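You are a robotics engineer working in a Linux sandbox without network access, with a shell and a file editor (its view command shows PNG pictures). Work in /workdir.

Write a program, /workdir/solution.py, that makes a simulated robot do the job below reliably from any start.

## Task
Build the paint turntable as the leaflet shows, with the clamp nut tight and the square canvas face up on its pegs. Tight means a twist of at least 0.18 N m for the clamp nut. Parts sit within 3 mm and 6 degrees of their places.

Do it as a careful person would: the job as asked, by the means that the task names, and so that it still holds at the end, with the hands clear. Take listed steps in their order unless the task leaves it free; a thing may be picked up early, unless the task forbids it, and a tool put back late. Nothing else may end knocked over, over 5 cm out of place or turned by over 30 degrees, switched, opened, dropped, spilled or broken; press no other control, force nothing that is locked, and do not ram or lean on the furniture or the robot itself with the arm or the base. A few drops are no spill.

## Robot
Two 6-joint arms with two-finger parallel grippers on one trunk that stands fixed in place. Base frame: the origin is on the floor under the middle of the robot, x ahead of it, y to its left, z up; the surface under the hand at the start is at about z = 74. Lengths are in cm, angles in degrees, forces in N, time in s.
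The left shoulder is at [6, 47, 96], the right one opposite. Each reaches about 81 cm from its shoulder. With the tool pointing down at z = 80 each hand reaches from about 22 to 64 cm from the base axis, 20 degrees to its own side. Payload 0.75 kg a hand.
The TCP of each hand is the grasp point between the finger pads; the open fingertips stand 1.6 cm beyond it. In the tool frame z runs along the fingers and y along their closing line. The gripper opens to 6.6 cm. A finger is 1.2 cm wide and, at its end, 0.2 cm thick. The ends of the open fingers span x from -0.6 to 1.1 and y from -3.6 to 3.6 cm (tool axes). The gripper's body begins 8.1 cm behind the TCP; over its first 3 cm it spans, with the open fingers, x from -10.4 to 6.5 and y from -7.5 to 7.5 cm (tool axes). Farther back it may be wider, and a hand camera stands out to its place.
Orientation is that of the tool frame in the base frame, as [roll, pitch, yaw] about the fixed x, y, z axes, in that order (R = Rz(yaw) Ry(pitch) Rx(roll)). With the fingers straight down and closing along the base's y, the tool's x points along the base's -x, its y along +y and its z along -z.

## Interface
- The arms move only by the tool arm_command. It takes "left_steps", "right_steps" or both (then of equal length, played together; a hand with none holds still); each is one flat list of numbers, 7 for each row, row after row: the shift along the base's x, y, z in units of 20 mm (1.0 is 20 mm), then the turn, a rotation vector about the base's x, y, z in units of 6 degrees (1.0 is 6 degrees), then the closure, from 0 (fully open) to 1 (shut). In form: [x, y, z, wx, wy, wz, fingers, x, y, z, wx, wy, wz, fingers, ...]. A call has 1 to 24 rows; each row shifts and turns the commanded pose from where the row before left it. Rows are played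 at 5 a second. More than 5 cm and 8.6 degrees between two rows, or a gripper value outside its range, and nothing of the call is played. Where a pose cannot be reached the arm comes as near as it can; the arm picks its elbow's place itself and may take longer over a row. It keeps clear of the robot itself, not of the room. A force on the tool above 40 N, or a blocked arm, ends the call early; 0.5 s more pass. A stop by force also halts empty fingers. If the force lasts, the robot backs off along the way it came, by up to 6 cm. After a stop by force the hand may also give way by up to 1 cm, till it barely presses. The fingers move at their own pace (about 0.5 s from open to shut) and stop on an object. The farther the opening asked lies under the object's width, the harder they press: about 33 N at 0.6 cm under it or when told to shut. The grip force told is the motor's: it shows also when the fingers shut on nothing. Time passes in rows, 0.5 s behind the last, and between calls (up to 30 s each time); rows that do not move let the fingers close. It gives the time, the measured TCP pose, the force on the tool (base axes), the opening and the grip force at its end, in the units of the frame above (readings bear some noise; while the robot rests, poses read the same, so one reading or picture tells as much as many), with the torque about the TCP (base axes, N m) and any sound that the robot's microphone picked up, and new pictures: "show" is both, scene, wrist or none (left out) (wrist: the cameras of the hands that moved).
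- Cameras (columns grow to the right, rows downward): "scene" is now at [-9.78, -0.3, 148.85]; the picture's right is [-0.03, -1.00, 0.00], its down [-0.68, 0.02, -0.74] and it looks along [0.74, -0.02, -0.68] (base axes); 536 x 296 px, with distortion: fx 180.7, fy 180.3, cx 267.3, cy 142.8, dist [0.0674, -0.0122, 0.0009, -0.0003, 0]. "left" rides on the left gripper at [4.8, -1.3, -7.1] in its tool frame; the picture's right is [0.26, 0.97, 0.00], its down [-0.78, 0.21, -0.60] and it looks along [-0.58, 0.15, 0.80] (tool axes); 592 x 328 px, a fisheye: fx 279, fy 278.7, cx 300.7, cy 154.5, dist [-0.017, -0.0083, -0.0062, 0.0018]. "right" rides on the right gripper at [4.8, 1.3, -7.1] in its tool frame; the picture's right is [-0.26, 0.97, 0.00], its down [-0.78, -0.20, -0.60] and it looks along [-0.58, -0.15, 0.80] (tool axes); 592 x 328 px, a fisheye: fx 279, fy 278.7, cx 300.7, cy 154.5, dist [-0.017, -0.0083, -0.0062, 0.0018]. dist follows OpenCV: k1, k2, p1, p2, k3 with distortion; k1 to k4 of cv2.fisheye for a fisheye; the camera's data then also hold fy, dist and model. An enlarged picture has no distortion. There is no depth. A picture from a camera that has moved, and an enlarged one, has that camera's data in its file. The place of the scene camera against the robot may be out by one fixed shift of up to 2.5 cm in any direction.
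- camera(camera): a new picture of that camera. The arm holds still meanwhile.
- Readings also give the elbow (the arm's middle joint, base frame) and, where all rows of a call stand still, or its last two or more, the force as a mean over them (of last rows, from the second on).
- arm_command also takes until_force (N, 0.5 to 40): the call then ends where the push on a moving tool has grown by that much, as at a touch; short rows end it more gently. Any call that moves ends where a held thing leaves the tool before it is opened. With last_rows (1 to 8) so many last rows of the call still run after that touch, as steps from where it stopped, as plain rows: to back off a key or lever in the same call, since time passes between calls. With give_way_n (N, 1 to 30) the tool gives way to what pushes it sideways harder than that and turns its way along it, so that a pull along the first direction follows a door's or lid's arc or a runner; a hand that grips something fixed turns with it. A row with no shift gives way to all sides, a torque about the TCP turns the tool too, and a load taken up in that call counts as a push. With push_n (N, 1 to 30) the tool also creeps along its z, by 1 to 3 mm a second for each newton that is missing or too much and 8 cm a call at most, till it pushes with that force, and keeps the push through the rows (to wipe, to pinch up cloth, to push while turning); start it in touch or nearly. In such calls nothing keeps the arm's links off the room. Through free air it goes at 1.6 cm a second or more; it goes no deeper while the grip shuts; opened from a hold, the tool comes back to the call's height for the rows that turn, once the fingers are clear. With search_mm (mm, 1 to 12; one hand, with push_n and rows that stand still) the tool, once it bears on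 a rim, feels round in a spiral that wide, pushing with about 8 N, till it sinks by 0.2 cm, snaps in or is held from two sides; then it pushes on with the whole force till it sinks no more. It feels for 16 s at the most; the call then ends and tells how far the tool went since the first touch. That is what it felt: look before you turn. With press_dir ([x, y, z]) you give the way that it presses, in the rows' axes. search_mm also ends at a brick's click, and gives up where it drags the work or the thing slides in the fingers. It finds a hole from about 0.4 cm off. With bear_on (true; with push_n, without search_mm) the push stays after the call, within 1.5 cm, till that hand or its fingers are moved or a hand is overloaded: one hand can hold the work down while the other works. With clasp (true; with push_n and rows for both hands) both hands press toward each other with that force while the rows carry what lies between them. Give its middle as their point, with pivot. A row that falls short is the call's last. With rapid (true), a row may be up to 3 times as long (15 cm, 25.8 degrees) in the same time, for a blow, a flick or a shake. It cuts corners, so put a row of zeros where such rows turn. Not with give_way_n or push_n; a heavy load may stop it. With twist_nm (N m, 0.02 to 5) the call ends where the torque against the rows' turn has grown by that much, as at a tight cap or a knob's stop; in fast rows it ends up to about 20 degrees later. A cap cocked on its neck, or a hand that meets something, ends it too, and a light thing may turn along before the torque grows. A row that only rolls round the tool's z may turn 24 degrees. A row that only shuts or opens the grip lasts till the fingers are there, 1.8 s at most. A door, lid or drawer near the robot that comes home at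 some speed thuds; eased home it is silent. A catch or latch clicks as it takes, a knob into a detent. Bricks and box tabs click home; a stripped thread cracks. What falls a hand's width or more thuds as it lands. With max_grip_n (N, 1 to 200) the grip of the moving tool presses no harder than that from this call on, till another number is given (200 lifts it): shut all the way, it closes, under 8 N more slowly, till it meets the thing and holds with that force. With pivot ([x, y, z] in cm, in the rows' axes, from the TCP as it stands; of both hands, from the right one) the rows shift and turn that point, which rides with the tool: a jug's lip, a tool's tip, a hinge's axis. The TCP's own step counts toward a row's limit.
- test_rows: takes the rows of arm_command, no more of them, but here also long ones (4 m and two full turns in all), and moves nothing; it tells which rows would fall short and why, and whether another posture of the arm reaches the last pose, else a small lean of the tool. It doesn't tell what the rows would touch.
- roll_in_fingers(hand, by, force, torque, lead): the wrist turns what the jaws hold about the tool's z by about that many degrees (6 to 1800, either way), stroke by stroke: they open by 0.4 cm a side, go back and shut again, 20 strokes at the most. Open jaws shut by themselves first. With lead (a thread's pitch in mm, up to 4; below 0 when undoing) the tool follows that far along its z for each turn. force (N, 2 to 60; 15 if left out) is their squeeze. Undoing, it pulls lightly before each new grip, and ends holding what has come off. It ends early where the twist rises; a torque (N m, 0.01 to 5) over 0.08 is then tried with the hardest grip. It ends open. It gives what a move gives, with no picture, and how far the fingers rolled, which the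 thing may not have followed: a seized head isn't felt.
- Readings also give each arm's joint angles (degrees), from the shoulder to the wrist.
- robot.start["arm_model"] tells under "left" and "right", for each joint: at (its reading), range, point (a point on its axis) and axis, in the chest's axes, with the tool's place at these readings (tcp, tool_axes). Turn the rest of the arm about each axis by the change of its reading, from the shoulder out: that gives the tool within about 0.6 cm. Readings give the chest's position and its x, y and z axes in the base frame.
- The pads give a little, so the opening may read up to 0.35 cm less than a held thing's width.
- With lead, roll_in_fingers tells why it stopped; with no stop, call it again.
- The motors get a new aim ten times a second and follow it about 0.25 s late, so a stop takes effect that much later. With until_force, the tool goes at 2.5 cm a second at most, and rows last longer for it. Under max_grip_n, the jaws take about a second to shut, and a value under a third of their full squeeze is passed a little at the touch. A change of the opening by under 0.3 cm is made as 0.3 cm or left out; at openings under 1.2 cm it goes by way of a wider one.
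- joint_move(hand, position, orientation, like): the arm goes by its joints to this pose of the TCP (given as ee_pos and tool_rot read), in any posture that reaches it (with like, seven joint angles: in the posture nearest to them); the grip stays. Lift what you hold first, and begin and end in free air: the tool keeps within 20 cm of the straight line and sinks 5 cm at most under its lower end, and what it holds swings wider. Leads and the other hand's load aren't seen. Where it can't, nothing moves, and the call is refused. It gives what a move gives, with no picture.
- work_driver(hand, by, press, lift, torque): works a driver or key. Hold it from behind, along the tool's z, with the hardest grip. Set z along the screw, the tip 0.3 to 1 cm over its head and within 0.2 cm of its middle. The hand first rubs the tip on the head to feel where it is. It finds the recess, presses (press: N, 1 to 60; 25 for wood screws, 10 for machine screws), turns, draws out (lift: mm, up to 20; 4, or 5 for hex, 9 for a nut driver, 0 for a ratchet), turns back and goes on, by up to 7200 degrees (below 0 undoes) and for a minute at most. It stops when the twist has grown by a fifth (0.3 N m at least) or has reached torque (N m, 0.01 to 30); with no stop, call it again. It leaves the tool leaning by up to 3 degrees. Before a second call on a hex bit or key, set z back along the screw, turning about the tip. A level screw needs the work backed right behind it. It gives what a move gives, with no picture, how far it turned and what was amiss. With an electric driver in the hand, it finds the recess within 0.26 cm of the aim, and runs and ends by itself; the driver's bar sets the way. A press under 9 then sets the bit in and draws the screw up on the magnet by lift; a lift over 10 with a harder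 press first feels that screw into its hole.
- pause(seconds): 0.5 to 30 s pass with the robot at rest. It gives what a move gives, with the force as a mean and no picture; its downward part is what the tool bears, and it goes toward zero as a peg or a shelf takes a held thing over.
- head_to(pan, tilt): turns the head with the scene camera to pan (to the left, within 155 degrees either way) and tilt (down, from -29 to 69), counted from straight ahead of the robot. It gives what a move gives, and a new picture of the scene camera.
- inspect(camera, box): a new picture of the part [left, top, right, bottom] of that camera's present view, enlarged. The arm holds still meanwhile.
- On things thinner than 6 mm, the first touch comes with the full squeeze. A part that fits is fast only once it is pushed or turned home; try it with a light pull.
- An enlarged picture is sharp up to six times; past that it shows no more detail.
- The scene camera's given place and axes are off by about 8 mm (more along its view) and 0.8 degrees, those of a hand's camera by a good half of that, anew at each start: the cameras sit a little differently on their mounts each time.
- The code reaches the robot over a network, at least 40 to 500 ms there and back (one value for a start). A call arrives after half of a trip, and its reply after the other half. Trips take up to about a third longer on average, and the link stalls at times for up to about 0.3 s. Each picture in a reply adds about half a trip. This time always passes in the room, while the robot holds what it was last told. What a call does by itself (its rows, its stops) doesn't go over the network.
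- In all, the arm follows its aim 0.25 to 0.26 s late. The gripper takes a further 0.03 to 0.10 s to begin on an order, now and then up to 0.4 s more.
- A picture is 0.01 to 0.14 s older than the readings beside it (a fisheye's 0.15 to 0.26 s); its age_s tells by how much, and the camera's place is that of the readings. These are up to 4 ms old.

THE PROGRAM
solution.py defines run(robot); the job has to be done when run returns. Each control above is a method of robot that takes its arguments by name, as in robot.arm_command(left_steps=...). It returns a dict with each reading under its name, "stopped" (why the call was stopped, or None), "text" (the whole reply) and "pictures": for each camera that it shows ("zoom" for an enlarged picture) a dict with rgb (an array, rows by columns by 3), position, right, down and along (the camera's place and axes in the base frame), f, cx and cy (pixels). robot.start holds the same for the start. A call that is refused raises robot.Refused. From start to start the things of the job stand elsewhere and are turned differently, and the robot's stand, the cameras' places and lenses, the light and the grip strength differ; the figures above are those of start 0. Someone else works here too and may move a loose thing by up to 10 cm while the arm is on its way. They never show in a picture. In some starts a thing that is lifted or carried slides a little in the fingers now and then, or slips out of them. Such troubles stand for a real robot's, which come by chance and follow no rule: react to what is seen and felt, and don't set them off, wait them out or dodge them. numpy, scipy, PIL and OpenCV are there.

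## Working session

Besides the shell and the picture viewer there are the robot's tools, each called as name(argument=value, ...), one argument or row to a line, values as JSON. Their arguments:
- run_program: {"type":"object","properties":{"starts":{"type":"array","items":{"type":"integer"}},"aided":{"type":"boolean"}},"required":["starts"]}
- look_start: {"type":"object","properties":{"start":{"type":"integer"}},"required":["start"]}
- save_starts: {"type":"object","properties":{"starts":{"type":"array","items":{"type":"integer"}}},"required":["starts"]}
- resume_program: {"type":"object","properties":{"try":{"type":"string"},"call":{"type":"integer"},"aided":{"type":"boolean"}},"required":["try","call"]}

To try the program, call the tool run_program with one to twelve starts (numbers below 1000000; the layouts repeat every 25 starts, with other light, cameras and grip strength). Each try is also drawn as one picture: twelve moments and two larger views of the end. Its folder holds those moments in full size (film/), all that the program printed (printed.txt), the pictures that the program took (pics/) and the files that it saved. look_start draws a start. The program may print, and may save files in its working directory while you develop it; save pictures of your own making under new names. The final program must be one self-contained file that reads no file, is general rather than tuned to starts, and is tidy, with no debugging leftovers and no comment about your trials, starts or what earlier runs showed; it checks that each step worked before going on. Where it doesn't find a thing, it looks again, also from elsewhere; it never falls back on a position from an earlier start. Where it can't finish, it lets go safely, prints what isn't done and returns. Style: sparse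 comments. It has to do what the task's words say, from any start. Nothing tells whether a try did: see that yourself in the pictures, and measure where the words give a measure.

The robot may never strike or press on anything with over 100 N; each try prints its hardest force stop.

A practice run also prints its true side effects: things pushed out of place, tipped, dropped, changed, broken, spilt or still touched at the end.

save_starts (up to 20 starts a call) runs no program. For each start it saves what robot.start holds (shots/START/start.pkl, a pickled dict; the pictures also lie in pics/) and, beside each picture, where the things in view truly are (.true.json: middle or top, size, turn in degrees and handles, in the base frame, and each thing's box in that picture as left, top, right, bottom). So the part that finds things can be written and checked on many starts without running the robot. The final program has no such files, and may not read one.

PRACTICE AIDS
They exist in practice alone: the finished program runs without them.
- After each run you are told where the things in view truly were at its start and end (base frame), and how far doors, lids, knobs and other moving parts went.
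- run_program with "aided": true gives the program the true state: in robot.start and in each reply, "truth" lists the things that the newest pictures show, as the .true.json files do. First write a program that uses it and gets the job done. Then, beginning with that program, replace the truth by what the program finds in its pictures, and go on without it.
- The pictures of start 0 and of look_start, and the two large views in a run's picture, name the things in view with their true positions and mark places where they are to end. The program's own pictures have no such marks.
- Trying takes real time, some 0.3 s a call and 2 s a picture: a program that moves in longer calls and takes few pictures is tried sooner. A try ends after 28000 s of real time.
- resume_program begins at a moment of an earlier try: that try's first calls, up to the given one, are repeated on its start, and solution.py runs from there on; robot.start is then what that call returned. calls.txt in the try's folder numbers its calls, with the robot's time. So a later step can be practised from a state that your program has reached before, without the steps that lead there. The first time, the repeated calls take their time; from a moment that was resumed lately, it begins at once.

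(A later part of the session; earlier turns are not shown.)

View /workdir/tmp/m.png

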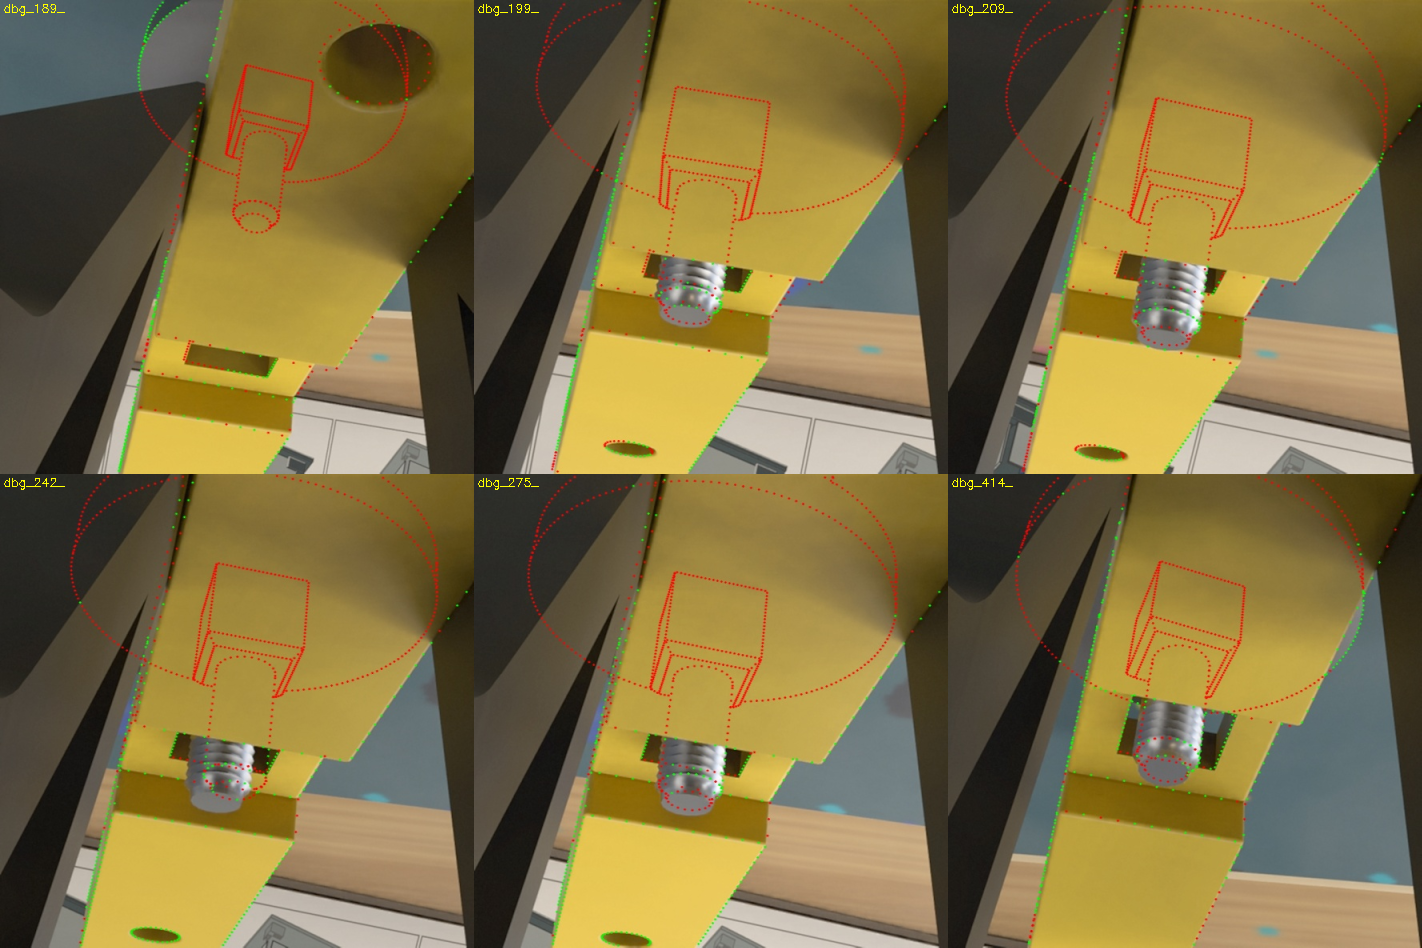

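```bash
cd /workdir && ls -t tmp/*.py | head -8; cat $(ls -t tmp/*.py | head -1); echo ------; cat $(ls -t tmp/*.py | head -2 | tail -1)
```

```text
tmp/a1.py
tmp/sol.py
tmp/h4.py
tmp/h3.py
tmp/h2.py
tmp/h1.py
tmp/e.py
tmp/h5.py
from dev import *
import glob
fs=sorted(glob.glob('runs/076_start53/pics/*_left.png'),key=lambda f:int(f.split('/')[-1].split('_')[0]))
fs=[f for f in fs if 205<int(f.split('/')[-1].split('_')[0])<322]
print([f.split('/')[-1] for f in fs])
for f in fs:
    p=json.load(open(f[:-4]+'.json')); print(f.split('/')[-1],np.round(p['position'],2),np.round(p['along'],2))
mont('tmp/m.png',3,0.75,fs[:15])
------
"""Builds the paint turntable. Lengths are in cm, angles in radians unless named otherwise."""
import collections
import copy
import itertools

import cv2
import numpy as np
from scipy.optimize import least_squares
from scipy.spatial import ConvexHull
from scipy.spatial.transform import Rotation

DEG = np.pi / 180
EX, EY, EZ = np.eye(3)
TABLE, BOARD = 74.0, 74.9


class Trouble(Exception):
    """A step did not work."""


def first(option):
    return option[0]


# ---------------------------------------------------------------- rigid motions

def unit(v):
    v = np.asarray(v, float)
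    return v / np.maximum(np.linalg.norm(v, axis=-1, keepdims=True), 1e-12)


def turn(vector):
    return cv2.Rodrigues(np.asarray(vector, float))[0]


def rotvec(R):
    return Rotation.from_matrix(R).as_rotvec()


def pose(p=(0, 0, 0), R=None):
    T = np.eye(4)
    T[:3, 3] = p
    if R is not None:
        T[:3, :3] = R
    return T


def inv(T):
    return pose(-T[:3, :3].T @ T[:3, 3], T[:3, :3].T)


def apply(T, points):
    return np.asarray(points, float) @ T[:3, :3].T + T[:3, 3]


def spin(angle):
    return pose(R=turn(EZ * angle))


def shifted(T, d):
    return pose(T[:3, 3] + d, T[:3, :3])


def nudged(T, x):
    return pose(T[:3, 3] + x[:3], turn(x[3:]) @ T[:3, :3])


def offset(T, origin):
    """The shift and turn that lead from origin to T."""
    return np.r_[T[:3, 3] - origin[:3, 3], rotvec(T[:3, :3] @ origin[:3, :3].T)]


def play(pivot, T, sigma):
    """The covariance of T when it may shift along and turn about the axes of the pose `pivot` by sigma."""
    R = pivot[:3, :3]
    A = np.block([[R, np.cross(R.T, T[:3, 3] - pivot[:3, 3]).T], [0 * R, R]])
    return A @ np.diag(np.square(sigma)) @ A.T


def swing(a, b):
    """The shortest turn that lays direction a on direction b."""
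    axis = np.cross(a, b)
    if np.linalg.norm(axis) < 1e-9:
        axis = np.cross(a, EX if abs(a[0]) < 0.9 else EY)
    return turn(unit(axis) * angle_between(a, b))


def angle_between(a, b):
    return np.arccos(np.clip(unit(a) @ unit(b), -1, 1))


def heading(v):
    return np.arctan2(v[1], v[0])


def flat(angle):
    return np.array([np.cos(angle), np.sin(angle), 0.0])


def wrap(angle, period=2 * np.pi):
    return (angle + period / 2) % period - period / 2


def level(T, z):
    return pose([T[0, 3], T[1, 3], z], turn(EZ * heading(T[:3, 0])))


def tool_axes(yaw, lean):
    """Fingers down, then leaning by `lean` toward the heading `yaw`; the closing line stays level."""
    return turn(EZ * yaw) @ turn(EY * (np.pi - lean))


# ---------------------------------------------------------------- solids and their outlines

def segment(a, b, step):
    a, b = np.asarray(a, float), np.asarray(b, float)
    n = max(2, int(np.linalg.norm(b - a) / step))
    return np.c_[a + np.outer((np.arange(n) + 0.5) / n, b - a), np.tile(unit(b - a), (n, 1))]


def circle(centre, radius, step):
    n = max(12, int(2 * np.pi * radius / step))
    c, s = np.cos(np.arange(n) * 2 * np.pi / n), np.sin(np.arange(n) * 2 * np.pi / n)
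    return np.c_[centre + radius * np.c_[c, s, 0 * c], -s, c, 0 * c]


def loop(corners, step):
    return np.vstack([segment(a, b, step) for a, b in zip(corners, np.roll(corners, 1, 0))])


def moved(T, edges):
    return np.c_[apply(T, edges[:, :3]), edges[:, 3:] @ T[:3, :3].T]


def slab(start, way, lo, hi):
    way = np.where(np.abs(way) < 1e-9, 1e-9, way)
    a, b = (lo - start) / way, (hi - start) / way
    return np.minimum(a, b), np.maximum(a, b)


class Block:
    def __init__(self, a, b):
        self.lo, self.hi = np.minimum(a, b).astype(float), np.maximum(a, b).astype(float)
        self.corners = np.array(list(itertools.product(*zip(self.lo, self.hi))))

    def edges(self, eye, step):
        return np.vstack([segment(self.corners[i], self.corners[i | k], step)
                          for i in range(8) for k in (1, 2, 4) if not i & k])

    def hides(self, points, eye):
        near, far = slab(points, eye - points, self.lo + 0.01, self.hi - 0.01)
        return np.maximum(near.max(1), 0) < np.minimum(far.min(1), 1)

    def distance(self, points):
        d = np.maximum(self.lo - points, points - self.hi)
        return np.linalg.norm(np.maximum(d, 0), axis=1) + np.minimum(d.max(1), 0)


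class Round:
    """An upright cylinder or cone, which can be seen through where it has a bore."""

    def __init__(self, z0, z1, radius, top_radius=None, bore=0.0, chamfer=0.0):
        self.z, self.r, self.bore, self.chamfer = (z0, z1), (radius, top_radius or radius), bore, chamfer
        self.corners = np.vstack([circle(EZ * z, r, 0.5)[:, :3] for z, r in zip(self.z, self.r)])

    def edges(self, eye, step):
        out = [circle(EZ * z, r, step) for z, r in zip(self.z, self.r)]
        here = self.r[0] + (self.r[1] - self.r[0]) * (eye[2] - self.z[0]) / (self.z[1] - self.z[0])
        if abs(here) < np.hypot(*eye[:2]):
            for side in (-1, 1):
                out_way = flat(heading(eye) + side * np.arccos(here / np.hypot(*eye[:2])))
                out.append(segment(*[out_way * r + EZ * z for z, r in zip(self.z, self.r)], step))
        return np.vstack(out)

    def hides(self, points, eye):
        way = eye - points
        a = np.maximum((way[:, :2] ** 2).sum(1), 1e-9)
        b = (way[:, :2] * points[:, :2]).sum(1)
        disc = b * b - a * ((points[:, :2] ** 2).sum(1) - (min(self.r) - 0.01) ** 2)
        root = np.sqrt(np.maximum(disc, 0))
        near, far = slab(points[:, 2], way[:, 2], self.z[0] + 0.01, self.z[1] - 0.01)
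        near, far = np.maximum(np.maximum(near, (-b - root) / a), 0), np.minimum(np.minimum(far, (root - b) / a), 1)
        if not self.bore:
            return near < far
        widest = np.maximum(*[np.linalg.norm(points[:, :2] + way[:, :2] * t[:, None], axis=1) for t in (near, far)])
        return (near < far) & (widest > self.bore + self.chamfer)

    def distance(self, points):
        d = np.c_[np.hypot(points[:, 0], points[:, 1]) - max(self.r),
                  np.maximum(self.z[0] - points[:, 2], points[:, 2] - self.z[1])]
        return np.linalg.norm(np.maximum(d, 0), axis=1) + np.minimum(d.max(1), 0)


class Hull:
    """A convex body; with `sharp` its creases count as outline, else only its silhouette."""

    def __init__(self, corners, sharp=False):
        self.corners, self.sharp = np.asarray(corners, float), sharp
        self.hull = ConvexHull(self.corners)

    def edges(self, eye, step):
        planes, beside = self.hull.equations, self.hull.neighbors
        facing = planes @ np.r_[eye, 1] > 0
        crease = (planes[:, None, :3] * planes[beside, :3]).sum(2) < 0.99
        drawn = ~facing[beside] | (self.sharp & crease & (beside > np.arange(len(planes))[:, None]))
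        return np.vstack([segment(*self.corners[np.delete(self.hull.simplices[i], k)], step)
                          for i, k in np.argwhere(drawn & facing[:, None])] + [np.zeros((0, 6))])

    def hides(self, points, eye):
        planes = self.hull.equations
        out, rate = points @ planes[:, :3].T + planes[:, 3] + 0.01, (eye - points) @ planes[:, :3].T
        at = -out / np.where(np.abs(rate) < 1e-9, 1e-9, rate)
        return np.where(rate < 0, at, 0).max(1).clip(0) < np.where(rate >= 0, at, 1).min(1).clip(None, 1)

    def distance(self, points):
        return (points @ self.hull.equations[:, :3].T + self.hull.equations[:, 3]).max(1)


class Solid:
    """Blocks and rounds that make one body, with further lines drawn on its faces."""

    def __init__(self, pieces, marks=(), step=0.15):
        self.pieces, self.marks, self.step = pieces, list(marks), step
        corners = np.vstack([p.corners for p in pieces])
        self.bounds = Block(corners.min(0), corners.max(0))

    def edges(self, eye):
        found = np.vstack([p.edges(eye, self.step) for p in self.pieces] + self.marks)
        return found[~self.hides(found[:, :3], eye)]

    def hides(self, points, eye):
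        hidden = self.bounds.hides(points, eye)
        if len(self.pieces) > 1 or not isinstance(self.pieces[0], Block):
            hidden[hidden] = np.any([p.hides(points[hidden], eye) for p in self.pieces], axis=0)
        return hidden

    def distance(self, points):
        found = self.bounds.distance(points)
        near = found < 2
        if near.any():
            found[near] = np.min([p.distance(points[near]) for p in self.pieces], axis=0)
        return found

    def cloud(self, step):
        return np.vstack([p.corners for p in self.pieces] + [p.edges(EZ, step)[:, :3] for p in self.pieces])


class Squashed:
    """A solid pressed together along its y."""

    def __init__(self, solid, share):
        self.solid, self.scale = solid, np.array([1, share, 1])

    def edges(self, eye):
        return self.solid.edges(eye / self.scale) * np.tile(self.scale, 2)


class Group:
    """Solids at given poses that are seen as one body."""

    def __init__(self, members):
        self.members = members

    def edges(self, eye):
        out = []
        for i, (solid, T) in enumerate(self.members):
            found = moved(T, solid.edges(apply(inv(T), eye)))
            out.append(found[~Group(self.members[:i] + self.members[i + 1:]).hides(found[:, :3], eye)])
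        return np.vstack(out)

    def hides(self, points, eye):
        hidden = np.zeros(len(points), bool)
        for solid, T in self.members:
            back = inv(T)
            hidden |= solid.hides(apply(back, points), apply(back, eye))
        return hidden

    def distance(self, points):
        return np.min([solid.distance(apply(inv(T), points)) for solid, T in self.members], axis=0)


# ---------------------------------------------------------------- the kit's parts and the gripper

PLATE, POST, BOSS, HUB_SEAT, SPINDLE, SLOT = 1.2, 4.0, 1.8, 2.8, 4.6, 12.8


def post_model():
    cheeks = [Hull([np.r_[(u, SLOT + side * v)[::way], z] for u in (9.8, 12.2)
                    for v, z in ((0.59, PLATE), (0.59, POST), (0.385, POST), (0.18, POST - 0.2), (0.18, PLATE))], True)
              for side in (-1, 1) for way in (-1, 1)]
    return Solid([Block((12.21, 12.21, PLATE), (13.39, 13.39, POST))] + cheeks, step=0.25)


def finger_corners(gap, side):
    blade = [(-0.306, 0, 1.7), (0.7, 0, 1.7), (-0.289, 0.181, 1.7), (0.683, 0.181, 1.7),
             (-2.342, 0.567, -4), (1.3, 0.567, -4), (1.825, 2.694, -4), (-1.5, 2.694, -4)]
    root = [(x, u, z) for x, z in ((1.5, -3.5), (2.1, -4.0), (2.2, -8), (-3.3, -8), (-2.3, -3.8)) for u in (0.5, 2.9)]
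    return [(np.array(piece) + [0, gap / 2 - 0.01, 0]) * [1, side, 1] for piece in (blade, root)]


class Fingers(Solid):
    """Both fingers in the tool's frame; only the blades' clean edges count as outline."""

    def __init__(self, gap):
        super().__init__([Hull(finger_corners(gap, side)[0]) for side in (-1, 1)], step=0.07)

    def edges(self, eye):
        found = super().edges(eye)
        return found[(found[:, 2] > -1.8) | ((found[:, 0] < 0) & (found[:, 2] > -3.9))]


PLATE_MODEL = Solid([Block((-14.47, -14.47, 0.3), (14.47, 14.47, PLATE - 0.03))], step=0.25)
SPINDLE_MODEL = Solid([Round(PLATE, 1.66, 2.2), Round(1.66, BOSS, 2.2, 2.06), Round(BOSS, 4.4, 0.6), Round(4.4, SPINDLE, 0.6, 0.46)], step=0.12)
POST_MODEL = post_model()
BASE = Group([(PLATE_MODEL, pose()), (SPINDLE_MODEL, pose())] + [(POST_MODEL, spin(k * np.pi / 2)) for k in range(4)])


FINE_STEP = 0.09
ARM_HALF, ARM_HEIGHT, PEG_HOLE, PIN, SHOULDER = 8.8, 1.2, 6.4, 1.05, 3.28
FLANGE, SQUARE, STUD = 2.5, 3.65, 5.3
WALL_HALF, WALL_HEIGHT, CANVAS_HALF, CANVAS_HEIGHT = 11.95, 11.0, 7.6, 1.66


def square(half, z):
    return loop([(half, half, z), (half, -half, z), (-half, -half, z), (-half, half, z)], FINE_STEP)


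def ring_model(height, radius, bevel, bore, chamfer):
    rims = [circle(EZ * z, r, 0.05) for z, r in ((chamfer, bore), (height - chamfer, bore), (height, bore + chamfer))]
    body = Round(0, height - bevel, radius, radius, bore, chamfer)
    return Solid([body, Round(height - bevel, height, radius, radius - bevel, bore + chamfer)], rims, 0.07)


def arm_model(z0, z1):
    ends = [Block((side * 1.24, -1.2, 0), (side * ARM_HALF, 1.2, ARM_HEIGHT - 0.02)) for side in (-1, 1)]
    holes = [circle([x, 0, z], 0.416, FINE_STEP) for x in (-PEG_HOLE, PEG_HOLE) for z in (0, ARM_HEIGHT - 0.02)]
    return Solid(ends + [Block((-1.24, -1.2, z0), (1.24, 1.2, z1))], holes + [square(0.63, z0), square(0.63, z1)], 0.2)


BEARING_MODEL = ring_model(1.0, 1.6, 0.07, 0.635, 0.105)
WASHER_MODEL = ring_model(0.49, 1.4, 0.05, 0.43, 0.06)
NUT_MODEL = Solid([Round(0, 1.3, 1.572, 1.572, 0.43, 0.01)], [circle(EZ * z, 0.43, 0.04) for z in (0, 1.3)], 0.07)
HUB_MODEL = Solid([Round(0, 1.95, 1.5), Round(1.95, FLANGE, 2.4), Round(SQUARE, 5.13, 0.375), Round(5.13, STUD, 0.375, 0.26)],
                  step=FINE_STEP)
SQUARE_MODEL = Solid([Hull([(x * half, y * half, z) for half, z in ((0.6, FLANGE), (0.6, 3.53), (0.49, SQUARE))
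                            for x in (-1, 1) for y in (-1, 1)], True)], step=0.05)
PEG_MODEL = Solid([Round(0, PIN, 0.38), Round(PIN, SHOULDER, 1.15), Round(SHOULDER, 3.76, 0.4), Round(3.76, 4.3, 0.4, 0.15)],
                  step=FINE_STEP)
YELLOW_MODEL, BLUE_MODEL = arm_model(0, 0.575), arm_model(0.605, ARM_HEIGHT - 0.02)
WALL_MODEL = Solid([Block((-WALL_HALF, -0.15, 0), (WALL_HALF, 0.15, WALL_HEIGHT))], step=0.3)
CANVAS_MODEL = Solid([Block((-CANVAS_HALF, -CANVAS_HALF, 0), (CANVAS_HALF, CANVAS_HALF, CANVAS_HEIGHT))],
                     [square(5.2, 0)[::3]], 0.3)
BOARD_MODEL = Solid([Block((-17, -44, TABLE - BOARD), (17, 44, 0))], step=0.6)
LEAFLET_MODEL = Solid([Hull([(x, y, z) for x, z in ((0, 0), (14.4, 26.3), (14.4, 0)) for y in (-21.5, 21.5)])], step=0.7)
PLATFORM_MODEL = Solid([Block((-25, -61, 70), (17.8, 61, 83.4))])
TABLE_MODEL = Solid([Block((18, -150, 0), (150, 150, TABLE))])
SIDE_WALL_MODEL = Solid([Block((-150, -150, -50), (150, -59, 150))])
HOLDER_MODEL = Solid([Round(0, 1.2, 1.25)])
RACKED_WALLS = [pose([0, -17.9 - 4.5 * k, 0]) for k in range(4)]
RACKED_CANVAS = pose([0, -38.43, CANVAS_HALF], turn(-EX * np.pi / 2))
STATION = Group([(BASE, pose()), (BOARD_MODEL, pose()), (CANVAS_MODEL, RACKED_CANVAS)] + [(WALL_MODEL, T) for T in RACKED_WALLS])
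COARSE_STATION = Group([(Solid(PLATE_MODEL.pieces, step=0.6), pose()), (BOARD_MODEL, pose()), (Solid(SPINDLE_MODEL.pieces, step=0.4), pose())]
                       + [(Solid([Block((9.8, 12.2, PLATE), (13.4, 13.4, POST)), Block((12.2, 9.8, PLATE), (13.4, 12.2, POST))], step=0.6),
                           spin(k * np.pi / 2)) for k in range(4)]
< truncated lines 382-2175 >
... NUT_SEAT, 1.2)[1] > 0.2:
            raise Trouble("the clamp nut does not get tight")


# ---------------------------------------------------------------- canvas and walls

CANVAS_LEVEL = FLANGE + ARM_HEIGHT - PIN + SHOULDER


def canvas_seat(side, tilt):
    """The canvas on its pegs, hinged up about the two that lie across from the given side."""
    hinge = spin((side + 0.5) * QUARTER) @ pose([-5.65, 0, CANVAS_LEVEL])
    return Seat(CANVAS, hinge @ pose(R=about_y(-tilt)) @ pose([5.65, 0, 0]), [1.1], 0.5, 0.2)


def wall_seat(side, tilt=0.0):
    """A wall in its slots, or standing in their mouths with its top leaning inward."""
    if not tilt:
        return Seat(WALL, spin(side * QUARTER) @ pose([0, SLOT, PLATE]), [2.8], 2.2, 0.2, turning=False)
    leaning = spin(side * QUARTER) @ pose([0, SLOT, POST - 0.22], turn(EX * tilt))
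    return Seat(WALL, leaning, [0.3], -1, -0.05, turning=False, mouth=(0.22, 0.3, 0.45))


CANVAS_SEAT = canvas_seat(0, 0.0)


class Finisher(Fitter):

    def sight_built(self, views, seat, highest):
        """A part as it lies at its seat in pictures from afar."""
        kind, place = seat.kind, self.place_of(seat)
        screen = Group([body for body in self.fixed_bodies() + self.rotor_bodies() + self.lying()
                        if body[0] is not kind.solid or np.linalg.norm(body[1][:3, 3] - place[:3, 3]) > 1])
        pitched = [place @ pose(R=about_y(a * DEG)) for a in ((0, -3, 3, -6, 6) if kind is WALL else (0,))]
        starts = [place] + search(views[0], kind.solid, pitched, lattice(0.15, 0, 0, highest / 2) + EZ * highest / 2, 2, 3, screen)
        slack = {WALL: (0.15, 0.04, 0.001), CANVAS: (0.3, 0.3, 0.05), PEG: (0.15, 0.15, 0.05)}[kind]
        sigma = play(place, place, [*slack[:2], 0.6, 0.04, 0.05, slack[2]])
        fit = max((Fit(views, kind.solid, T, sigma, (5, 3), place, screen) for T in starts), key=lambda f: f.score)
        return Thing(kind, fit.T, fit.score, True)

    def canvas_miss(self):
        """The shift and turn by which the canvas misses its place, or None if it is not there."""
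        canvas = self.sight_built(self.witnesses(), CANVAS_SEAT, 1.2)
        return offset(canvas.T, self.place_of(CANVAS_SEAT)) if canvas.score > 0.4 else None

    def canvas_lies(self):
        """Whether the canvas lies right. One that lies askew on its pegs is noted, to be taken again."""
        self.things = [thing for thing in self.things if not thing.stray]
        miss = self.canvas_miss()
        if miss is None:
            return False
        if np.hypot(*miss[:2]) < 0.27 and np.hypot(*miss[3:5]) < 2.5 * DEG:
            self.on_rotor.append(Thing(CANVAS, CANVAS_SEAT.T))
            return True
        self.things.append(Thing(CANVAS, shifted(self.place_of(self.leg.seat), miss[:3]), stray=True))
        return False

    def lay_canvas(self):
        """Lays the canvas on its pegs. It shifts as the fingers open, so they take it again till it lies in the middle."""
        if self.leg and not self.leg.hand.held and self.canvas_lies():
            return
        self.rotor = pose(EZ * HUB_SEAT) @ spin(heading(self.rotor[:3, 0]))
        leg = self.fetch([canvas_seat(side, 9 * DEG) for side in range(4)])
        hand, seat, bias = leg.hand, leg.seat, np.zeros(3)
        self.insert(hand, seat, leg.tool)
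        for tries_left in range(5, -1, -1):
            held, goal = hand.held, shifted(self.place_of(seat), bias + seat.rest * EZ)
            hand.settle(self.aimed(hand, goal), 0.07, held.T[:3, 3], (1, 1, 0.7) + CANVAS.lever, 4, False)
            hand.held = None
            for gap in (2.6, 3.8, 5.2, OPENING):
                hand.fingers(gap)
            above = hand.T
            hand.go(shifted(above, -0.4 * EZ))
            miss = self.canvas_miss()
            if miss is None or np.hypot(*miss[:2]) < 0.16 and np.hypot(*miss[3:5]) < 2 * DEG or not tries_left:
                break
            bias = np.clip(bias - 0.8 * miss[:3] * [1, 1, 0], -0.3, 0.3)
            hand.go(above, free=False)
            hand.fingers(0, SOFT_GRIP)
            hand.fingers(0)
            hand.held = held
            self.aim(hand, seat)
        hand.held = held
        self.let_go(hand, OPENING)
        self.things.append(Thing(CANVAS, self.place_of(CANVAS_SEAT), stray=True))
        self.park(hand)
        if not self.canvas_lies():
            raise Trouble("the canvas does not lie right on its pegs")

    def right_wall(self, hand, side):
        """Opens the fingers to a fork and pushes a leaning wall upright, so that it slides down its slots."""
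        foot, gap = self.base @ wall_seat(side, 1e-6).T, 1.8
        wall = hand.T @ hand.held.T
        tilt, inward = angle_between(wall[:3, 2], foot[:3, 2]), -np.sign(hand.T[:3, 1] @ foot[:3, 1])
        tip = FINGERTIP + EY * inward * gap / 2
        axis, start = foot[:3, 0], apply(hand.T, FINGERTIP + EY * inward * 0.15)
        for extra in (0, 0.25, 0.5, 0.75, 1.0):
            way = []
            for angle in np.linspace(0, tilt, 9):
                R = turn(axis * angle * extra) @ hand.T[:3, :3]
                way.append(pose(foot[:3, 3] + turn(-axis * angle) @ (start - foot[:3, 3]) - R @ tip, R))
            if hand.strain(hand.joints(way[-1])) < 0.8:
                break
        hand.held = None
        hand.fingers(gap)
        hand.go(*way, step=1.0, free=False)
        hand.go(shifted(hand.T, retreat(hand.T) * 4.5), step=1.5, free=False)

    def wall_stands(self, side):
        """Whether a wall is down in its slots. One that hangs in them is noted, to be taken again."""
        seat, self.things = wall_seat(side), [thing for thing in self.things if not thing.stray]
        wall = self.sight_built(self.witnesses(), seat, 3.0)
        if wall.score < 0.5:
            return False
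        if (apply(inv(self.place_of(seat)) @ wall.T, WALL.feet)[:, 2] < 0.45).all():
            self.on_base.append(Thing(WALL, seat.T))
            return True
        self.things.append(wall)
        return False

    def stand_wall(self, side):
        if self.leg and not self.leg.hand.held and self.wall_stands(side):
            return
        leg = self.fetch([wall_seat(side, tilt * DEG) for tilt in (0, 10, 15, 20, 25, 30)])
        self.insert(leg.hand, leg.seat, leg.tool)
        self.right_wall(leg.hand, side) if leg.seat.T[2, 2] < 0.999 else self.let_go(leg.hand)
        if not self.wall_stands(side):
            raise Trouble("the wall does not stand in its slots")


# ---------------------------------------------------------------- the job

class Job(Finisher):

    def set_up(self):
        self.find_station()
        self.calibrate()
        self.align_head()
        self.survey()

    def is_home(self, hand, seat, sure):
        """Whether a loose part is seen in its seat. One that hangs above it is noted, to be taken again."""
        part, height = self.sight_part(hand, seat, seat.entry + 0.3)
        home = height < (seat.safe + 0.1 if seat.kind in (BEARING, NUT) else 0.3)
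        if part.score > 0.42 and not home:
            self.things.append(part)
        return part.score > sure and home

    def install(self, seats):
        """Puts a loose part into one of the seats, unless an earlier try left it there, and checks that it stays."""
        leg, kind = self.leg, seats[0].kind
        if leg:
            self.hover(leg.hand, apply(self.place_of(leg.seat), EZ * (leg.seat.entry + 2)))
        if not (leg and self.is_home(leg.hand, leg.seat, 0.42 if self.found(kind) else 0.28)):
            leg = self.fetch(seats)
            self.insert(leg.hand, leg.seat, leg.tool)
            self.let_go(leg.hand)
            if not self.is_home(leg.hand, leg.seat, 0.25):
                raise Trouble(f"the {kind.name} did not stay in its place")
        self.things = [thing for thing in self.things if thing.kind is not kind or kind.count > 1]
        return leg.seat

    def press_bearing(self):
        """Presses the bearing down its spindle with both fingertips, as upright as the reach allows."""
        options = []
        for hand, lean in itertools.product(self.hands, range(0, 41, 2)):
            R = tool_axes(heading(self.base[:3, 3] - hand.shoulder), lean * DEG)
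            tip = np.array([0.2 + 0.5 * min(lean / 6, 1), 0, FINGERTIP[2]])
            strain = max(hand.strain(hand.joints(pose(apply(self.base, z * EZ) - R @ tip, R))) for z in (2.5, 8.5))
            if strain < 0.95:
                options.append((lean / 10 + strain, hand, R, tip))
        _, hand, R, tip = min(options, key=first)
        self.park(self.other(hand))
        hand.closure = 0.0
        self.travel(hand, pose(apply(self.base, 9 * EZ) - R @ tip, R))
        for _ in range(4):
            bearing, height = self.sight_part(hand, BEARING_SEAT, 3.0)
            if bearing.score < 0.25:
                raise Trouble("the bearing is not on its spindle")
            if height < 0.12:
                self.on_base.append(Thing(BEARING, BEARING_SEAT.T))
                return
            top = apply(self.base, EZ * HUB_SEAT) + 0.08 * flat(heading(self.base[:3, 3] - hand.shoulder)) * (R[2, 2] > -0.99)
            hand.fingers(2.0)
            hand.settle(pose(top + EZ * (height + 0.5) - R @ tip, R), 0.08, tip)
            self.press(hand, R, tip, top, 30)
            hand.go(pose(apply(self.base, 9 * EZ) - R @ tip, R), step=1.5, free=False)
            hand.fingers(OPENING)
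        raise Trouble("the bearing does not go down")

    def fit_bearing(self):
        self.install([BEARING_SEAT])
        self.press_bearing()

    def fit_hub(self):
        if self.wanted(HUB):
            self.install([HUB_PLACE])
            self.on_rotor.append(Thing(HUB, pose()))
            self.sight_rotor(self.leg.hand, QUARTER)

    def fit_yellow(self):
        seat = self.install(YELLOW_SEATS)
        self.rotor = self.rotor @ spin(heading(seat.T[:3, 0]))
        self.on_rotor.append(Thing(YELLOW, YELLOW_SEATS[0].T))

    def fit(self, seat):
        self.install([seat])
        self.on_rotor.append(Thing(seat.kind, seat.T))

    def fit_nut(self):
        self.install([NUT_SEAT])
        self.tighten()
        self.on_rotor.append(Thing(NUT, NUT_SEAT.T))

    def empty_holes(self):
        return [seat for seat in PEG_SEATS
                if not any(thing.kind is PEG and np.linalg.norm(thing.T[:3, 3] - seat.T[:3, 3]) < 1 for thing in self.on_rotor)]

    def count_pegs(self):
        self.park()
        views = [self.witness()]
        seen = [seat for seat in PEG_SEATS for peg in [self.sight_built(views, seat, 0.9)]
                if peg.score > 0.5 and peg.T[2, 3] < self.place_of(seat)[2, 3] + 0.6]
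        self.on_rotor = [thing for thing in self.on_rotor if thing.kind is not PEG] + [Thing(PEG, seat.T) for seat in seen]

    def fit_pegs(self):
        while self.empty_holes():
            self.leg = None
            seat = self.install(self.empty_holes())
            self.on_rotor.append(Thing(PEG, seat.T))
        self.turn_to(45 * DEG, 3 * DEG, np.pi)
        self.count_pegs()
        if self.empty_holes():
            raise Trouble("a peg has left its hole")

    def free_hands(self):
        """Draws the hands back. They set down a loose part, but keep hold of a wall or the canvas."""
        for hand in self.hands:
            hand.rest()
            if hand.held and not hand.gripping(hand.held.kind.width):
                hand.held = None
            if hand.held:
                self.lift(hand, 4.5)
                if hand.held.kind in LOOSE:
                    self.leg = None
                    self.set_aside(hand)
            elif hand.T[2, 3] < BOARD + 18:
                hand.fingers(min(hand.gap + 1, OPENING))
                hand.go(shifted(hand.T, retreat(hand.T) * 4.5), step=1.5, free=False)

    def recover(self):
        """Frees the hands and looks anew at all that may have changed."""
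        self.free_hands()
        self.park()
        self.witness()
        if self.on_rotor:
            hand = self.nearer(self.base[:3, 3])
            self.hover(hand, apply(self.base, 8 * EZ), 9)
            self.sight_rotor(hand, QUARTER)
        if not self.wanted(NUT):
            self.count_pegs()
        self.survey()

    def persist(self, step, recover):
        """Does a step, and after a setback tries it again."""
        for attempt in range(9):
            try:
                if attempt:
                    recover()
                step()
                self.leg, self.most_strain = None, 1.0
                return True
            except Exception as trouble:
                print("Setback:", trouble)
        return False

    def steps(self):
        """For each step what is amiss without it, how it is done, and how the robot recovers from a setback in it."""
        loose = [("the thrust bearing is not pressed home", self.fit_bearing),
                 ("the hub is not fitted", self.fit_hub),
                 ("the yellow arm is not fitted", self.fit_yellow),
                 ("the blue arm is not fitted", lambda: self.fit(BLUE_SEAT)),
                 ("the washer is not fitted", lambda: self.fit(WASHER_SEAT)),
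                 ("the clamp nut is not tight", self.fit_nut),
                 ("the pegs are not all in", self.fit_pegs)]
        panels = [("the canvas is not on its pegs", self.lay_canvas),
                  ("the far wall is not in", lambda: self.stand_wall(3)),
                  ("the right wall is not in", lambda: self.stand_wall(2)),
                  ("the left wall is not in", lambda: self.stand_wall(0)),
                  ("the near wall is not in", lambda: self.stand_wall(1))]
        return [(*step, self.recover) for step in loose] + [(*step, self.free_hands) for step in panels]

    def review(self):
        """What of the finished work is no longer in its place."""
        views = self.witnesses()
        seats = [("the canvas", CANVAS_SEAT)] + [("a wall", wall_seat(side)) for side in range(4)]
        return [f"{name} has left its place" for name, seat in seats for part in [self.sight_built(views, seat, 1.5)]
                if part.score < 0.4 or np.linalg.norm(offset(part.T, self.place_of(seat))[:3]) > 0.5]

    def withdraw(self):
        """Puts back what is still held and parks the hands."""
        self.free_hands()
        if self.right.held:
            self.put_down(self.right, self.leg.thing.T, self.leg.thing.T @ self.leg.G)
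        self.park()


def run(robot):
    job = Job(robot)
    steps = job.steps()
    if job.persist(job.set_up, job.free_hands):
        while steps and job.persist(*steps[0][1:]):
            steps.pop(0)
    undone = [step[0] for step in steps]
    if not undone:
        job.persist(lambda: undone.extend(job.review()), job.free_hands)
    if not job.persist(job.withdraw, job.free_hands):
        undone.append("the hands are not clear")
    print("Not done: " + "; ".join(undone) + "." if undone else "The turntable is built.")
```

```bash
cd /workdir && cat src/g_bench.py | sed -n 1,215p
```

```text
# ---------------------------------------------------------------- the workplace

def clearance(points, bodies):
    """For each set of points (x, y, z, room needed), how much more room than needed the bodies leave it."""
    flat_points = points.reshape(-1, 4)
    least = np.full(len(flat_points), 4.0)
    columns = np.ascontiguousarray(flat_points.T)
    for solid, T in bodies:
        corners = apply(T, solid.bounds.corners)
        near = np.ones(len(least), bool)
        for k in range(3):
            near &= (columns[k] + columns[3] > corners[:, k].min() - 3) & (columns[k] - columns[3] < corners[:, k].max() + 3)
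        if near.any():
            least[near] = np.minimum(least[near], solid.distance(apply(inv(T), flat_points[near, :3])) - flat_points[near, 3])
    return least.reshape(points.shape[:-1]).min(-1)


class Bench:
    """Knows where everything stands, and moves the hands clear of it."""

    def __init__(self, robot):
        self.robot = robot
        self.hands = self.left, self.right = Hand(robot, "left"), Hand(robot, "right")
        self.ground, self.anchor, self.leaflet, self.head, self.wide = None, None, None, np.eye(4), None
        self.things, self.ghosts, self.on_base, self.on_rotor, self.blunders = [], [], [], [], []
        self.rotor, self.leg, self.most_strain = pose(EZ * HUB_SEAT), None, 1.0

    @property
    def base(self):
        return self.ground.base

    def furniture(self):
        room = [(PLATFORM_MODEL, pose()), (TABLE_MODEL, pose())]
        if self.ground:
            board = self.ground.board
            room += [(BOARD_MODEL, board), (SIDE_WALL_MODEL, board), (LEAFLET_MODEL, self.leaflet)]
            room += [(HOLDER_MODEL, board @ pose([-12.5, 23.5 + 5.5 * k, 0])) for k in range(4)]
        return room

    def fixed_parts(self):
        return BASE.members + [(thing.kind.solid, thing.T) for thing in self.on_base]

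    def turning_parts(self):
        return [(thing.kind.solid, thing.T) for thing in self.on_rotor] + [(SQUARE_MODEL, pose())] * (len(self.on_rotor) == 1)

    def rotor_bodies(self, by=0.0):
        return [(solid, self.base @ self.rotor @ spin(by) @ T) for solid, T in self.turning_parts()]

    def fixed_bodies(self):
        return [(solid, self.base @ T) for solid, T in self.fixed_parts()]

    def standing(self):
        return self.furniture() + self.fixed_bodies()

    def lying(self, without=None):
        return [(thing.kind.solid, thing.T) for thing in self.things if thing is not without]

    def bodies(self, without=None):
        """All that a hand may run into."""
        return self.standing() + self.lying(without) + self.rotor_bodies() if self.ground else self.furniture()

    def other(self, hand):
        return self.right if hand is self.left else self.left

    def room(self, hand, joints, shape, *groups):
        """For each group of bodies, the spare room round a hand and its forearm in each posture."""
        points = hand.sweep(joints, shape)
        return [clearance(points, bodies) for bodies in groups]

    def raised(self, hand, T, z):
        """Joint angles for T lifted to height z and drawn in as far as the reach demands."""
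        T = shifted(T, EZ * max(z - T[2, 3], 0))
        wrist = apply(T, -HAND * EZ) - hand.shoulder
        spare = np.sqrt(max(58.8 ** 2 - wrist[2] ** 2, 100)) - np.hypot(*wrist[:2])
        return hand.joints(shifted(T, flat(heading(wrist)) * min(spare, 0)))

    def line(self, hand, a, b):
        way = offset(forward(hand.shoulder, b), forward(hand.shoulder, a))
        n = int(max(np.linalg.norm(way[:3]) / 3.2, np.linalg.norm(way[3:]) / (7 * DEG), np.abs(b - a).max() / (7 * DEG))) + 1
        return list(np.linspace(a, b, n + 1)[1:])

    def travel(self, hand, T, without=None):
        """Moves a hand to T by the lowest way that is clear."""
        goal, shape, other = hand.joints(T), hand.shape(hand.gap), self.other(hand)
        if hand.strain(goal) > self.most_strain:
            raise Trouble(f"the {hand.name} hand cannot get there")
        if hand.held:
            cloud = apply(hand.held.T, hand.held.kind.cloud)
            shape = np.vstack([shape, np.c_[cloud, np.zeros(len(cloud))]])
        bodies = self.bodies(without) + [(HAND_MODEL, other.T)] + other.load()
        start, best = hand.T, None
        for rise in (None, 0, 3, 6, 10, 15, 21):
            stops = [] if rise is None else [self.raised(hand, S, max(start[2, 3], T[2, 3]) + rise) for S in (start, T)]
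            stops = [hand.read] + stops + [goal]
            path = [q for a, b in zip(stops, stops[1:]) if np.abs(b - a).max() > 1e-6 for q in self.line(hand, a, b) + [b]]
            checked = [hand.read] + [q for a, b in zip([hand.read] + path, path) for q in ((a + b) / 2, b)]
            spare, = self.room(hand, checked, shape, bodies)
            places = np.array([forward(hand.shoulder, q)[:3, 3] for q in checked])
            needed = np.min([spare[k] + 0.2 * np.linalg.norm(places - places[k], axis=1) for k in (0, -1)], axis=0)
            lack = (np.minimum(needed, 1.6) - spare).max()
            if (np.array(checked) < JOINT_LOW).any() or (np.array(checked) > JOINT_HIGH).any():
                continue
            if best is None or lack < best[0] - 0.1:
                best = lack, path, spare.min() - min(spare[0], spare[-1], 0.3)
            if lack < 0.25:
                break
        if best is None or best[2] < -0.25:
            raise Trouble(f"no clear way for the {hand.name} hand")
        if best[1]:
            hand.follow(best[1][:-1])

    def park(self, *hands):
        for hand in hands or self.hands:
            T = pose([27, hand.side * 46, 112], tool_axes(-hand.side * 8 * DEG, 0))
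            if np.linalg.norm(offset(hand.T, T)[:3]) > 5:
                self.travel(hand, T)

    def overview(self, points=None):
        """A picture from the head, enlarged round given points if any."""
        if points is None:
            view = View(self.robot.camera(camera="scene")["pictures"]["scene"])
        else:
            uv = self.wide.pixels(apply(inv(self.head), points))
            box = np.r_[uv.min(0).clip(0), np.minimum(uv.max(0), [self.wide.width, self.wide.height])]
            view = View(self.robot.inspect(camera="scene", box=[int(v) for v in box])["pictures"]["zoom"])
        view.T = self.head @ view.T
        return view

    def find_station(self):
        """Finds base, board, rack and leaflet from the head."""
        for hand in self.hands:
            hand.follow(self.line(hand, hand.read, self.raised(hand, hand.T, 108)))
        self.park()
        for pan, tilt in ((0, 46), (-12, 52), (12, 40)):
            self.wide = View(self.robot.head_to(pan=pan, tilt=tilt)["pictures"]["scene"])
            guess = bluest_square(self.wide)
            view = self.overview(apply(guess, Block((-20, -47, 0), (20, 47, 6)).corners))
            starts = search(view, STATION, [guess @ spin(a * DEG) for a in range(-8, 9, 2)], lattice(0.4, 3, 3, 2.1), 2, 4)
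            fit = max((Fit([view], STATION, T, [2, 2, 2, 0.03, 0.03, 0.03], (6, 3, 3)) for T in starts), key=lambda f: f.score)
            if fit.score > 0.55:
                break
        else:
            raise Trouble("the base was not found")
        self.ground = Ground(level(fit.T, BOARD))
        self.head = self.base @ inv(fit.T) @ self.head
        view = self.overview()
        starts = search(view, LEAFLET_MODEL, [self.base @ pose([26, 0, TABLE - BOARD]) @ spin(a * DEG) for a in range(-24, 25, 3)],
                        lattice(1, 8, 22, 0), 1, 3)
        self.leaflet = max((Fit([view], LEAFLET_MODEL, T, [2, 2, 0.01, 0.001, 0.001, 0.1], (4, 3)) for T in starts),
                           key=lambda f: f.score).T
        self.things = [Thing(WALL, self.base @ T) for T in RACKED_WALLS] + [Thing(CANVAS, self.base @ RACKED_CANVAS)]

    def find_mount(self, hand):
        """Shows the fingers to their camera before a bright background."""
        for place, yaw in (((-4, 30), 0), ((0, 22), 35), ((-8, 36), -20)):
            T = pose([*apply(self.base, [place[0], place[1] * hand.side, 0])[:2], 100], tool_axes(-hand.side * yaw * DEG, 0))
            self.travel(hand, forward(hand.shoulder, self.raised(hand, T, 100) + hand.zero))
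            hand.mount = np.eye(4)
            if hand.find_mount() > 0.55:
                return
        raise Trouble(f"the {hand.name} hand's camera does not find the fingers")

    def sight_station(self, hand):
        """The station's pose in the tool's frame, looked for within all that the arm may be off."""
        view = hand.look()
        eye = pose(view.T[:3, 3])
        poses = [eye @ pose(R=turn(w)) @ inv(eye) @ self.base for w in lattice(3.5 * DEG, *[7.1 * DEG] * 3)[::2]]
        for halves in ((2, 2, 1), (6, 6, 3)):
            starts = search(view, COARSE_STATION, poses, lattice(1.0, *halves), 6, 5)
            fit = max((Fit([view], COARSE_STATION, T, [2, 2, 2, 0.1, 0.1, 0.1], (14, 6)) for T in starts), key=lambda f: f.score)
            fit = Fit([view], STATION, fit.T, [2, 2, 2, 0.1, 0.1, 0.1], (5, 3))
            if fit.score > 0.55 and fit.count > 500:
                return inv(hand.T) @ fit.T
        return None

    def calibrate(self):
        """Finds what each joint's reading lacks, and the station's true place, from several views of it."""
        sightings = []
        for hand in self.hands:
            self.find_mount(hand)
            for back, aside, height, swivel, lean in ((20, 0, 100, 0, 5), (12, 10, 98, -45, 0), (12, -8, 98, 40, 20),
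                                                      (32, 6, 100, -10, 25), (22, -16, 101, 35, 0)):
                way, reach = heading(self.base[:3, 3] - hand.shoulder), np.hypot(*(self.base[:3, 3] - hand.shoulder)[:2])
                place = self.base[:3, 3] - flat(way) * min(back, reach - 33) - flat(way + np.pi / 2) * aside * hand.side
                T = pose([*place[:2], height], tool_axes(way - hand.side * swivel * DEG, lean * DEG))
                self.travel(hand, forward(hand.shoulder, self.raised(hand, T, height) + hand.zero))
                seen = self.sight_station(hand)
                if seen is not None:
                    sightings.append((hand, hand.read, seen))
                    self.adjust(sightings)
            if sum(sighting[0] is hand for sighting in sightings) < 3:
                raise Trouble(f"the {hand.name} hand's camera does not find the base")
            self.park(hand)

    def adjust(self, sightings):
        def misses(x):
            board = pose([x[0], x[1], BOARD], turn(EZ * x[2]))
            zeros = dict(zip(self.hands, x[3:].reshape(2, 6)))
            errors = [offset(forward(hand.shoulder, q + zeros[hand]) @ seen, board) / np.repeat([0.15, 0.25 * DEG], 3)
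                      for hand, q, seen in sightings]
            return np.r_[np.concatenate(errors), x[3:] / (np.tile([1.5, 1.5, 1.5, 3, 3, 5], 2) * DEG), (x[:3] - start[:3]) / [3, 3, 0.03]]

        start = np.r_[self.base[:2, 3], heading(self.base[:3, 0]), self.left.zero, self.right.zero]
        x = least_squares(misses, start, loss="soft_l1", f_scale=2, x_scale="jac").x
        self.left.zero, self.right.zero = x[3:].reshape(2, 6)
        move = pose([x[0], x[1], BOARD], turn(EZ * x[2])) @ inv(self.base)
        self.ground, self.leaflet, self.head = Ground(move @ self.base), move @ self.leaflet, move @ self.head
        for thing in self.things:
            thing.T = move @ thing.T
```

```bash
cd /workdir && for s in 53 30; do echo == $s; grep -n "blue arm" runs/076_start$s/log.txt | grep -E "\* |leg|sight" | cut -c1-140 | head -14; done; ls runs/076_start53/*.pkl | grep state
```

```text
== 53
56:leg blue arm left [-4.54  0.    1.98] lean 10 True 45.0 [40.37 -4.08 80.3 ]
60:leg blue arm left [-4.54  0.    1.98] lean 10 True 0.0 [40.23 -4.13 80.29]
67: * 210  blue arm [-0.31  0.12  3.84  0.11  1.66  0.01] 0.62 gap 2.34 [39.92 -4.02 84.65] [([40.6, -4.0, 84.6], 115.0, 3)]
70: * 216  blue arm [ 0.08 -0.16  1.23  0.25  2.72 -0.39] 0.78 gap 2.34 [40.33 -4.23 82.07] [([40.8, -4.0, 80.8], 25.0, 0), ([40.9, -4.1, 82
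73: * 225  blue arm [ 0.12 -0.01  0.58 -0.48 -6.37 -1.11] 0.60 gap 2.31 [40.16 -4.25 81.37] [([40.8, -4.0, 80.8], 25.0, 0), ([40.6, -4.1, 81
76: * 230  blue arm [-0.1  -0.14  1.14 -1.35  3.08  2.19] 0.76 gap 2.31 [40.12 -4.2  81.97] [([40.8, -4.0, 80.8], 25.0, 0), ([40.7, -4.1, 81
79: * 242  blue arm [-0.03 -0.09  0.86 -7.39 -5.99  5.7 ] 0.79 gap 2.31 [40.12 -4.13 81.64] [([40.9, -4.1, 80.8], 22.0, 0), ([40.7, -4.0, 81
82: * 251  blue arm [-0.16  0.15  0.71 -2.52 -1.42  4.19] 0.77 gap 2.31 [40.04 -3.84 81.52] [([40.8, -3.9, 80.8], 16.0, 0), ([40.6, -3.8, 81
85: * 271  blue arm [-0.97  1.47 -3.08 14.7   2.43 -1.45] 0.32 gap 2.31 [39.44 -2.74 77.73] []
88: * 280  blue arm [-0.    0.22 -0.38  9.18  0.56 -0.17] 0.26 gap 2.31 [40.27 -3.92 80.39] [([40.8, -4.0, 80.8], 15.0, 0)]
91: * 282  blue arm [-0.07  1.4  -2.25 29.52  5.65  1.82] 0.38 gap 2.31 [40.25 -2.95 78.45] []
94: * 291  blue arm [  0.5   -0.19   3.24 -17.73  -4.88   2.78] 0.36 gap 2.31 [40.53 -4.24 84.  ] []
97: * 304  blue arm [  0.41  -1.64   2.4  -15.15  -2.4    0.08] 0.45 gap 2.31 [40.6 -5.6 83.2] []
100: * 309  blue arm [ 0.1  -0.17  1.65  0.47  0.41  0.64] 0.49 gap 2.31 [40.28 -4.1  82.37] [([40.8, -4.0, 80.8], 15.0, 0)]
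== 30
123:leg blue arm left [-4.97  0.    1.98] lean 34 True -45.0 [55.32 -5.2  80.29]
128:leg blue arm left [-4.97  0.    1.98] lean 34 True 0.0 [55.36 -5.25 80.16]
134: * 372  blue arm [-0.17  0.02  3.74  0.14  0.17 -0.03] 0.74 gap 2.31 [55.22 -5.2  84.56] [([54.7, -4.8, 84.5], 136.0, 1)]
137: * 378  blue arm [ 0.    0.03  1.55  1.07 -0.54  0.45] 0.76 gap 2.31 [55.29 -5.25 82.36] [([54.8, -4.9, 80.8], -134.0, 0), ([54.8, -4.8,
140: * 388  blue arm [ 0.09 -0.08  0.66  0.65  0.22 -0.  ] 0.73 gap 2.31 [55.48 -5.41 81.53] [([54.8, -4.9, 80.8], -134.0, 0), ([55.0, -5.0,
143: * 392  blue arm [ 0.   -0.01  0.72  0.6   0.64  0.  ] 0.78 gap 2.31 [55.36 -5.34 81.59] [([54.7, -4.8, 80.8], -133.0, 0), ([54.9, -4.9,
146: * 400  blue arm [ 0.05 -0.11  0.6   0.44  0.81  0.14] 0.78 gap 2.31 [55.37 -5.41 81.41] [([54.7, -4.8, 80.8], -133.0, 0), ([54.9, -5.0,
149: * 405  blue arm [ 0.05 -0.03  0.84  0.42  0.95  0.32] 0.78 gap 2.31 [55.38 -5.29 81.62] [([54.7, -4.8, 80.8], -133.0, 0), ([54.9, -4.9,
152: * 412  blue arm [-0.05  0.07  0.05  0.47  1.13  0.66] 0.77 gap 2.31 [55.31 -5.19 80.85] [([54.8, -4.8, 80.8], -133.0, 0), ([54.8, -4.8,
155:   sight_part 416 blue arm h 0.01 score 0.84[([54.8, -4.8, 80.8], -133.0, 0), ([54.8, -4.8, 80.8], 138.0, 0)] 2.5s
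runs/076_start53/state_s0.pkl
runs/076_start53/state_s1.pkl
runs/076_start53/state_s2.pkl
runs/076_start53/state_s3.pkl
runs/076_start53/state_s4.pkl
runs/076_start53/state_s5.pkl
runs/076_start53/state_s6.pkl
runs/076_start53/state_s7.pkl
```

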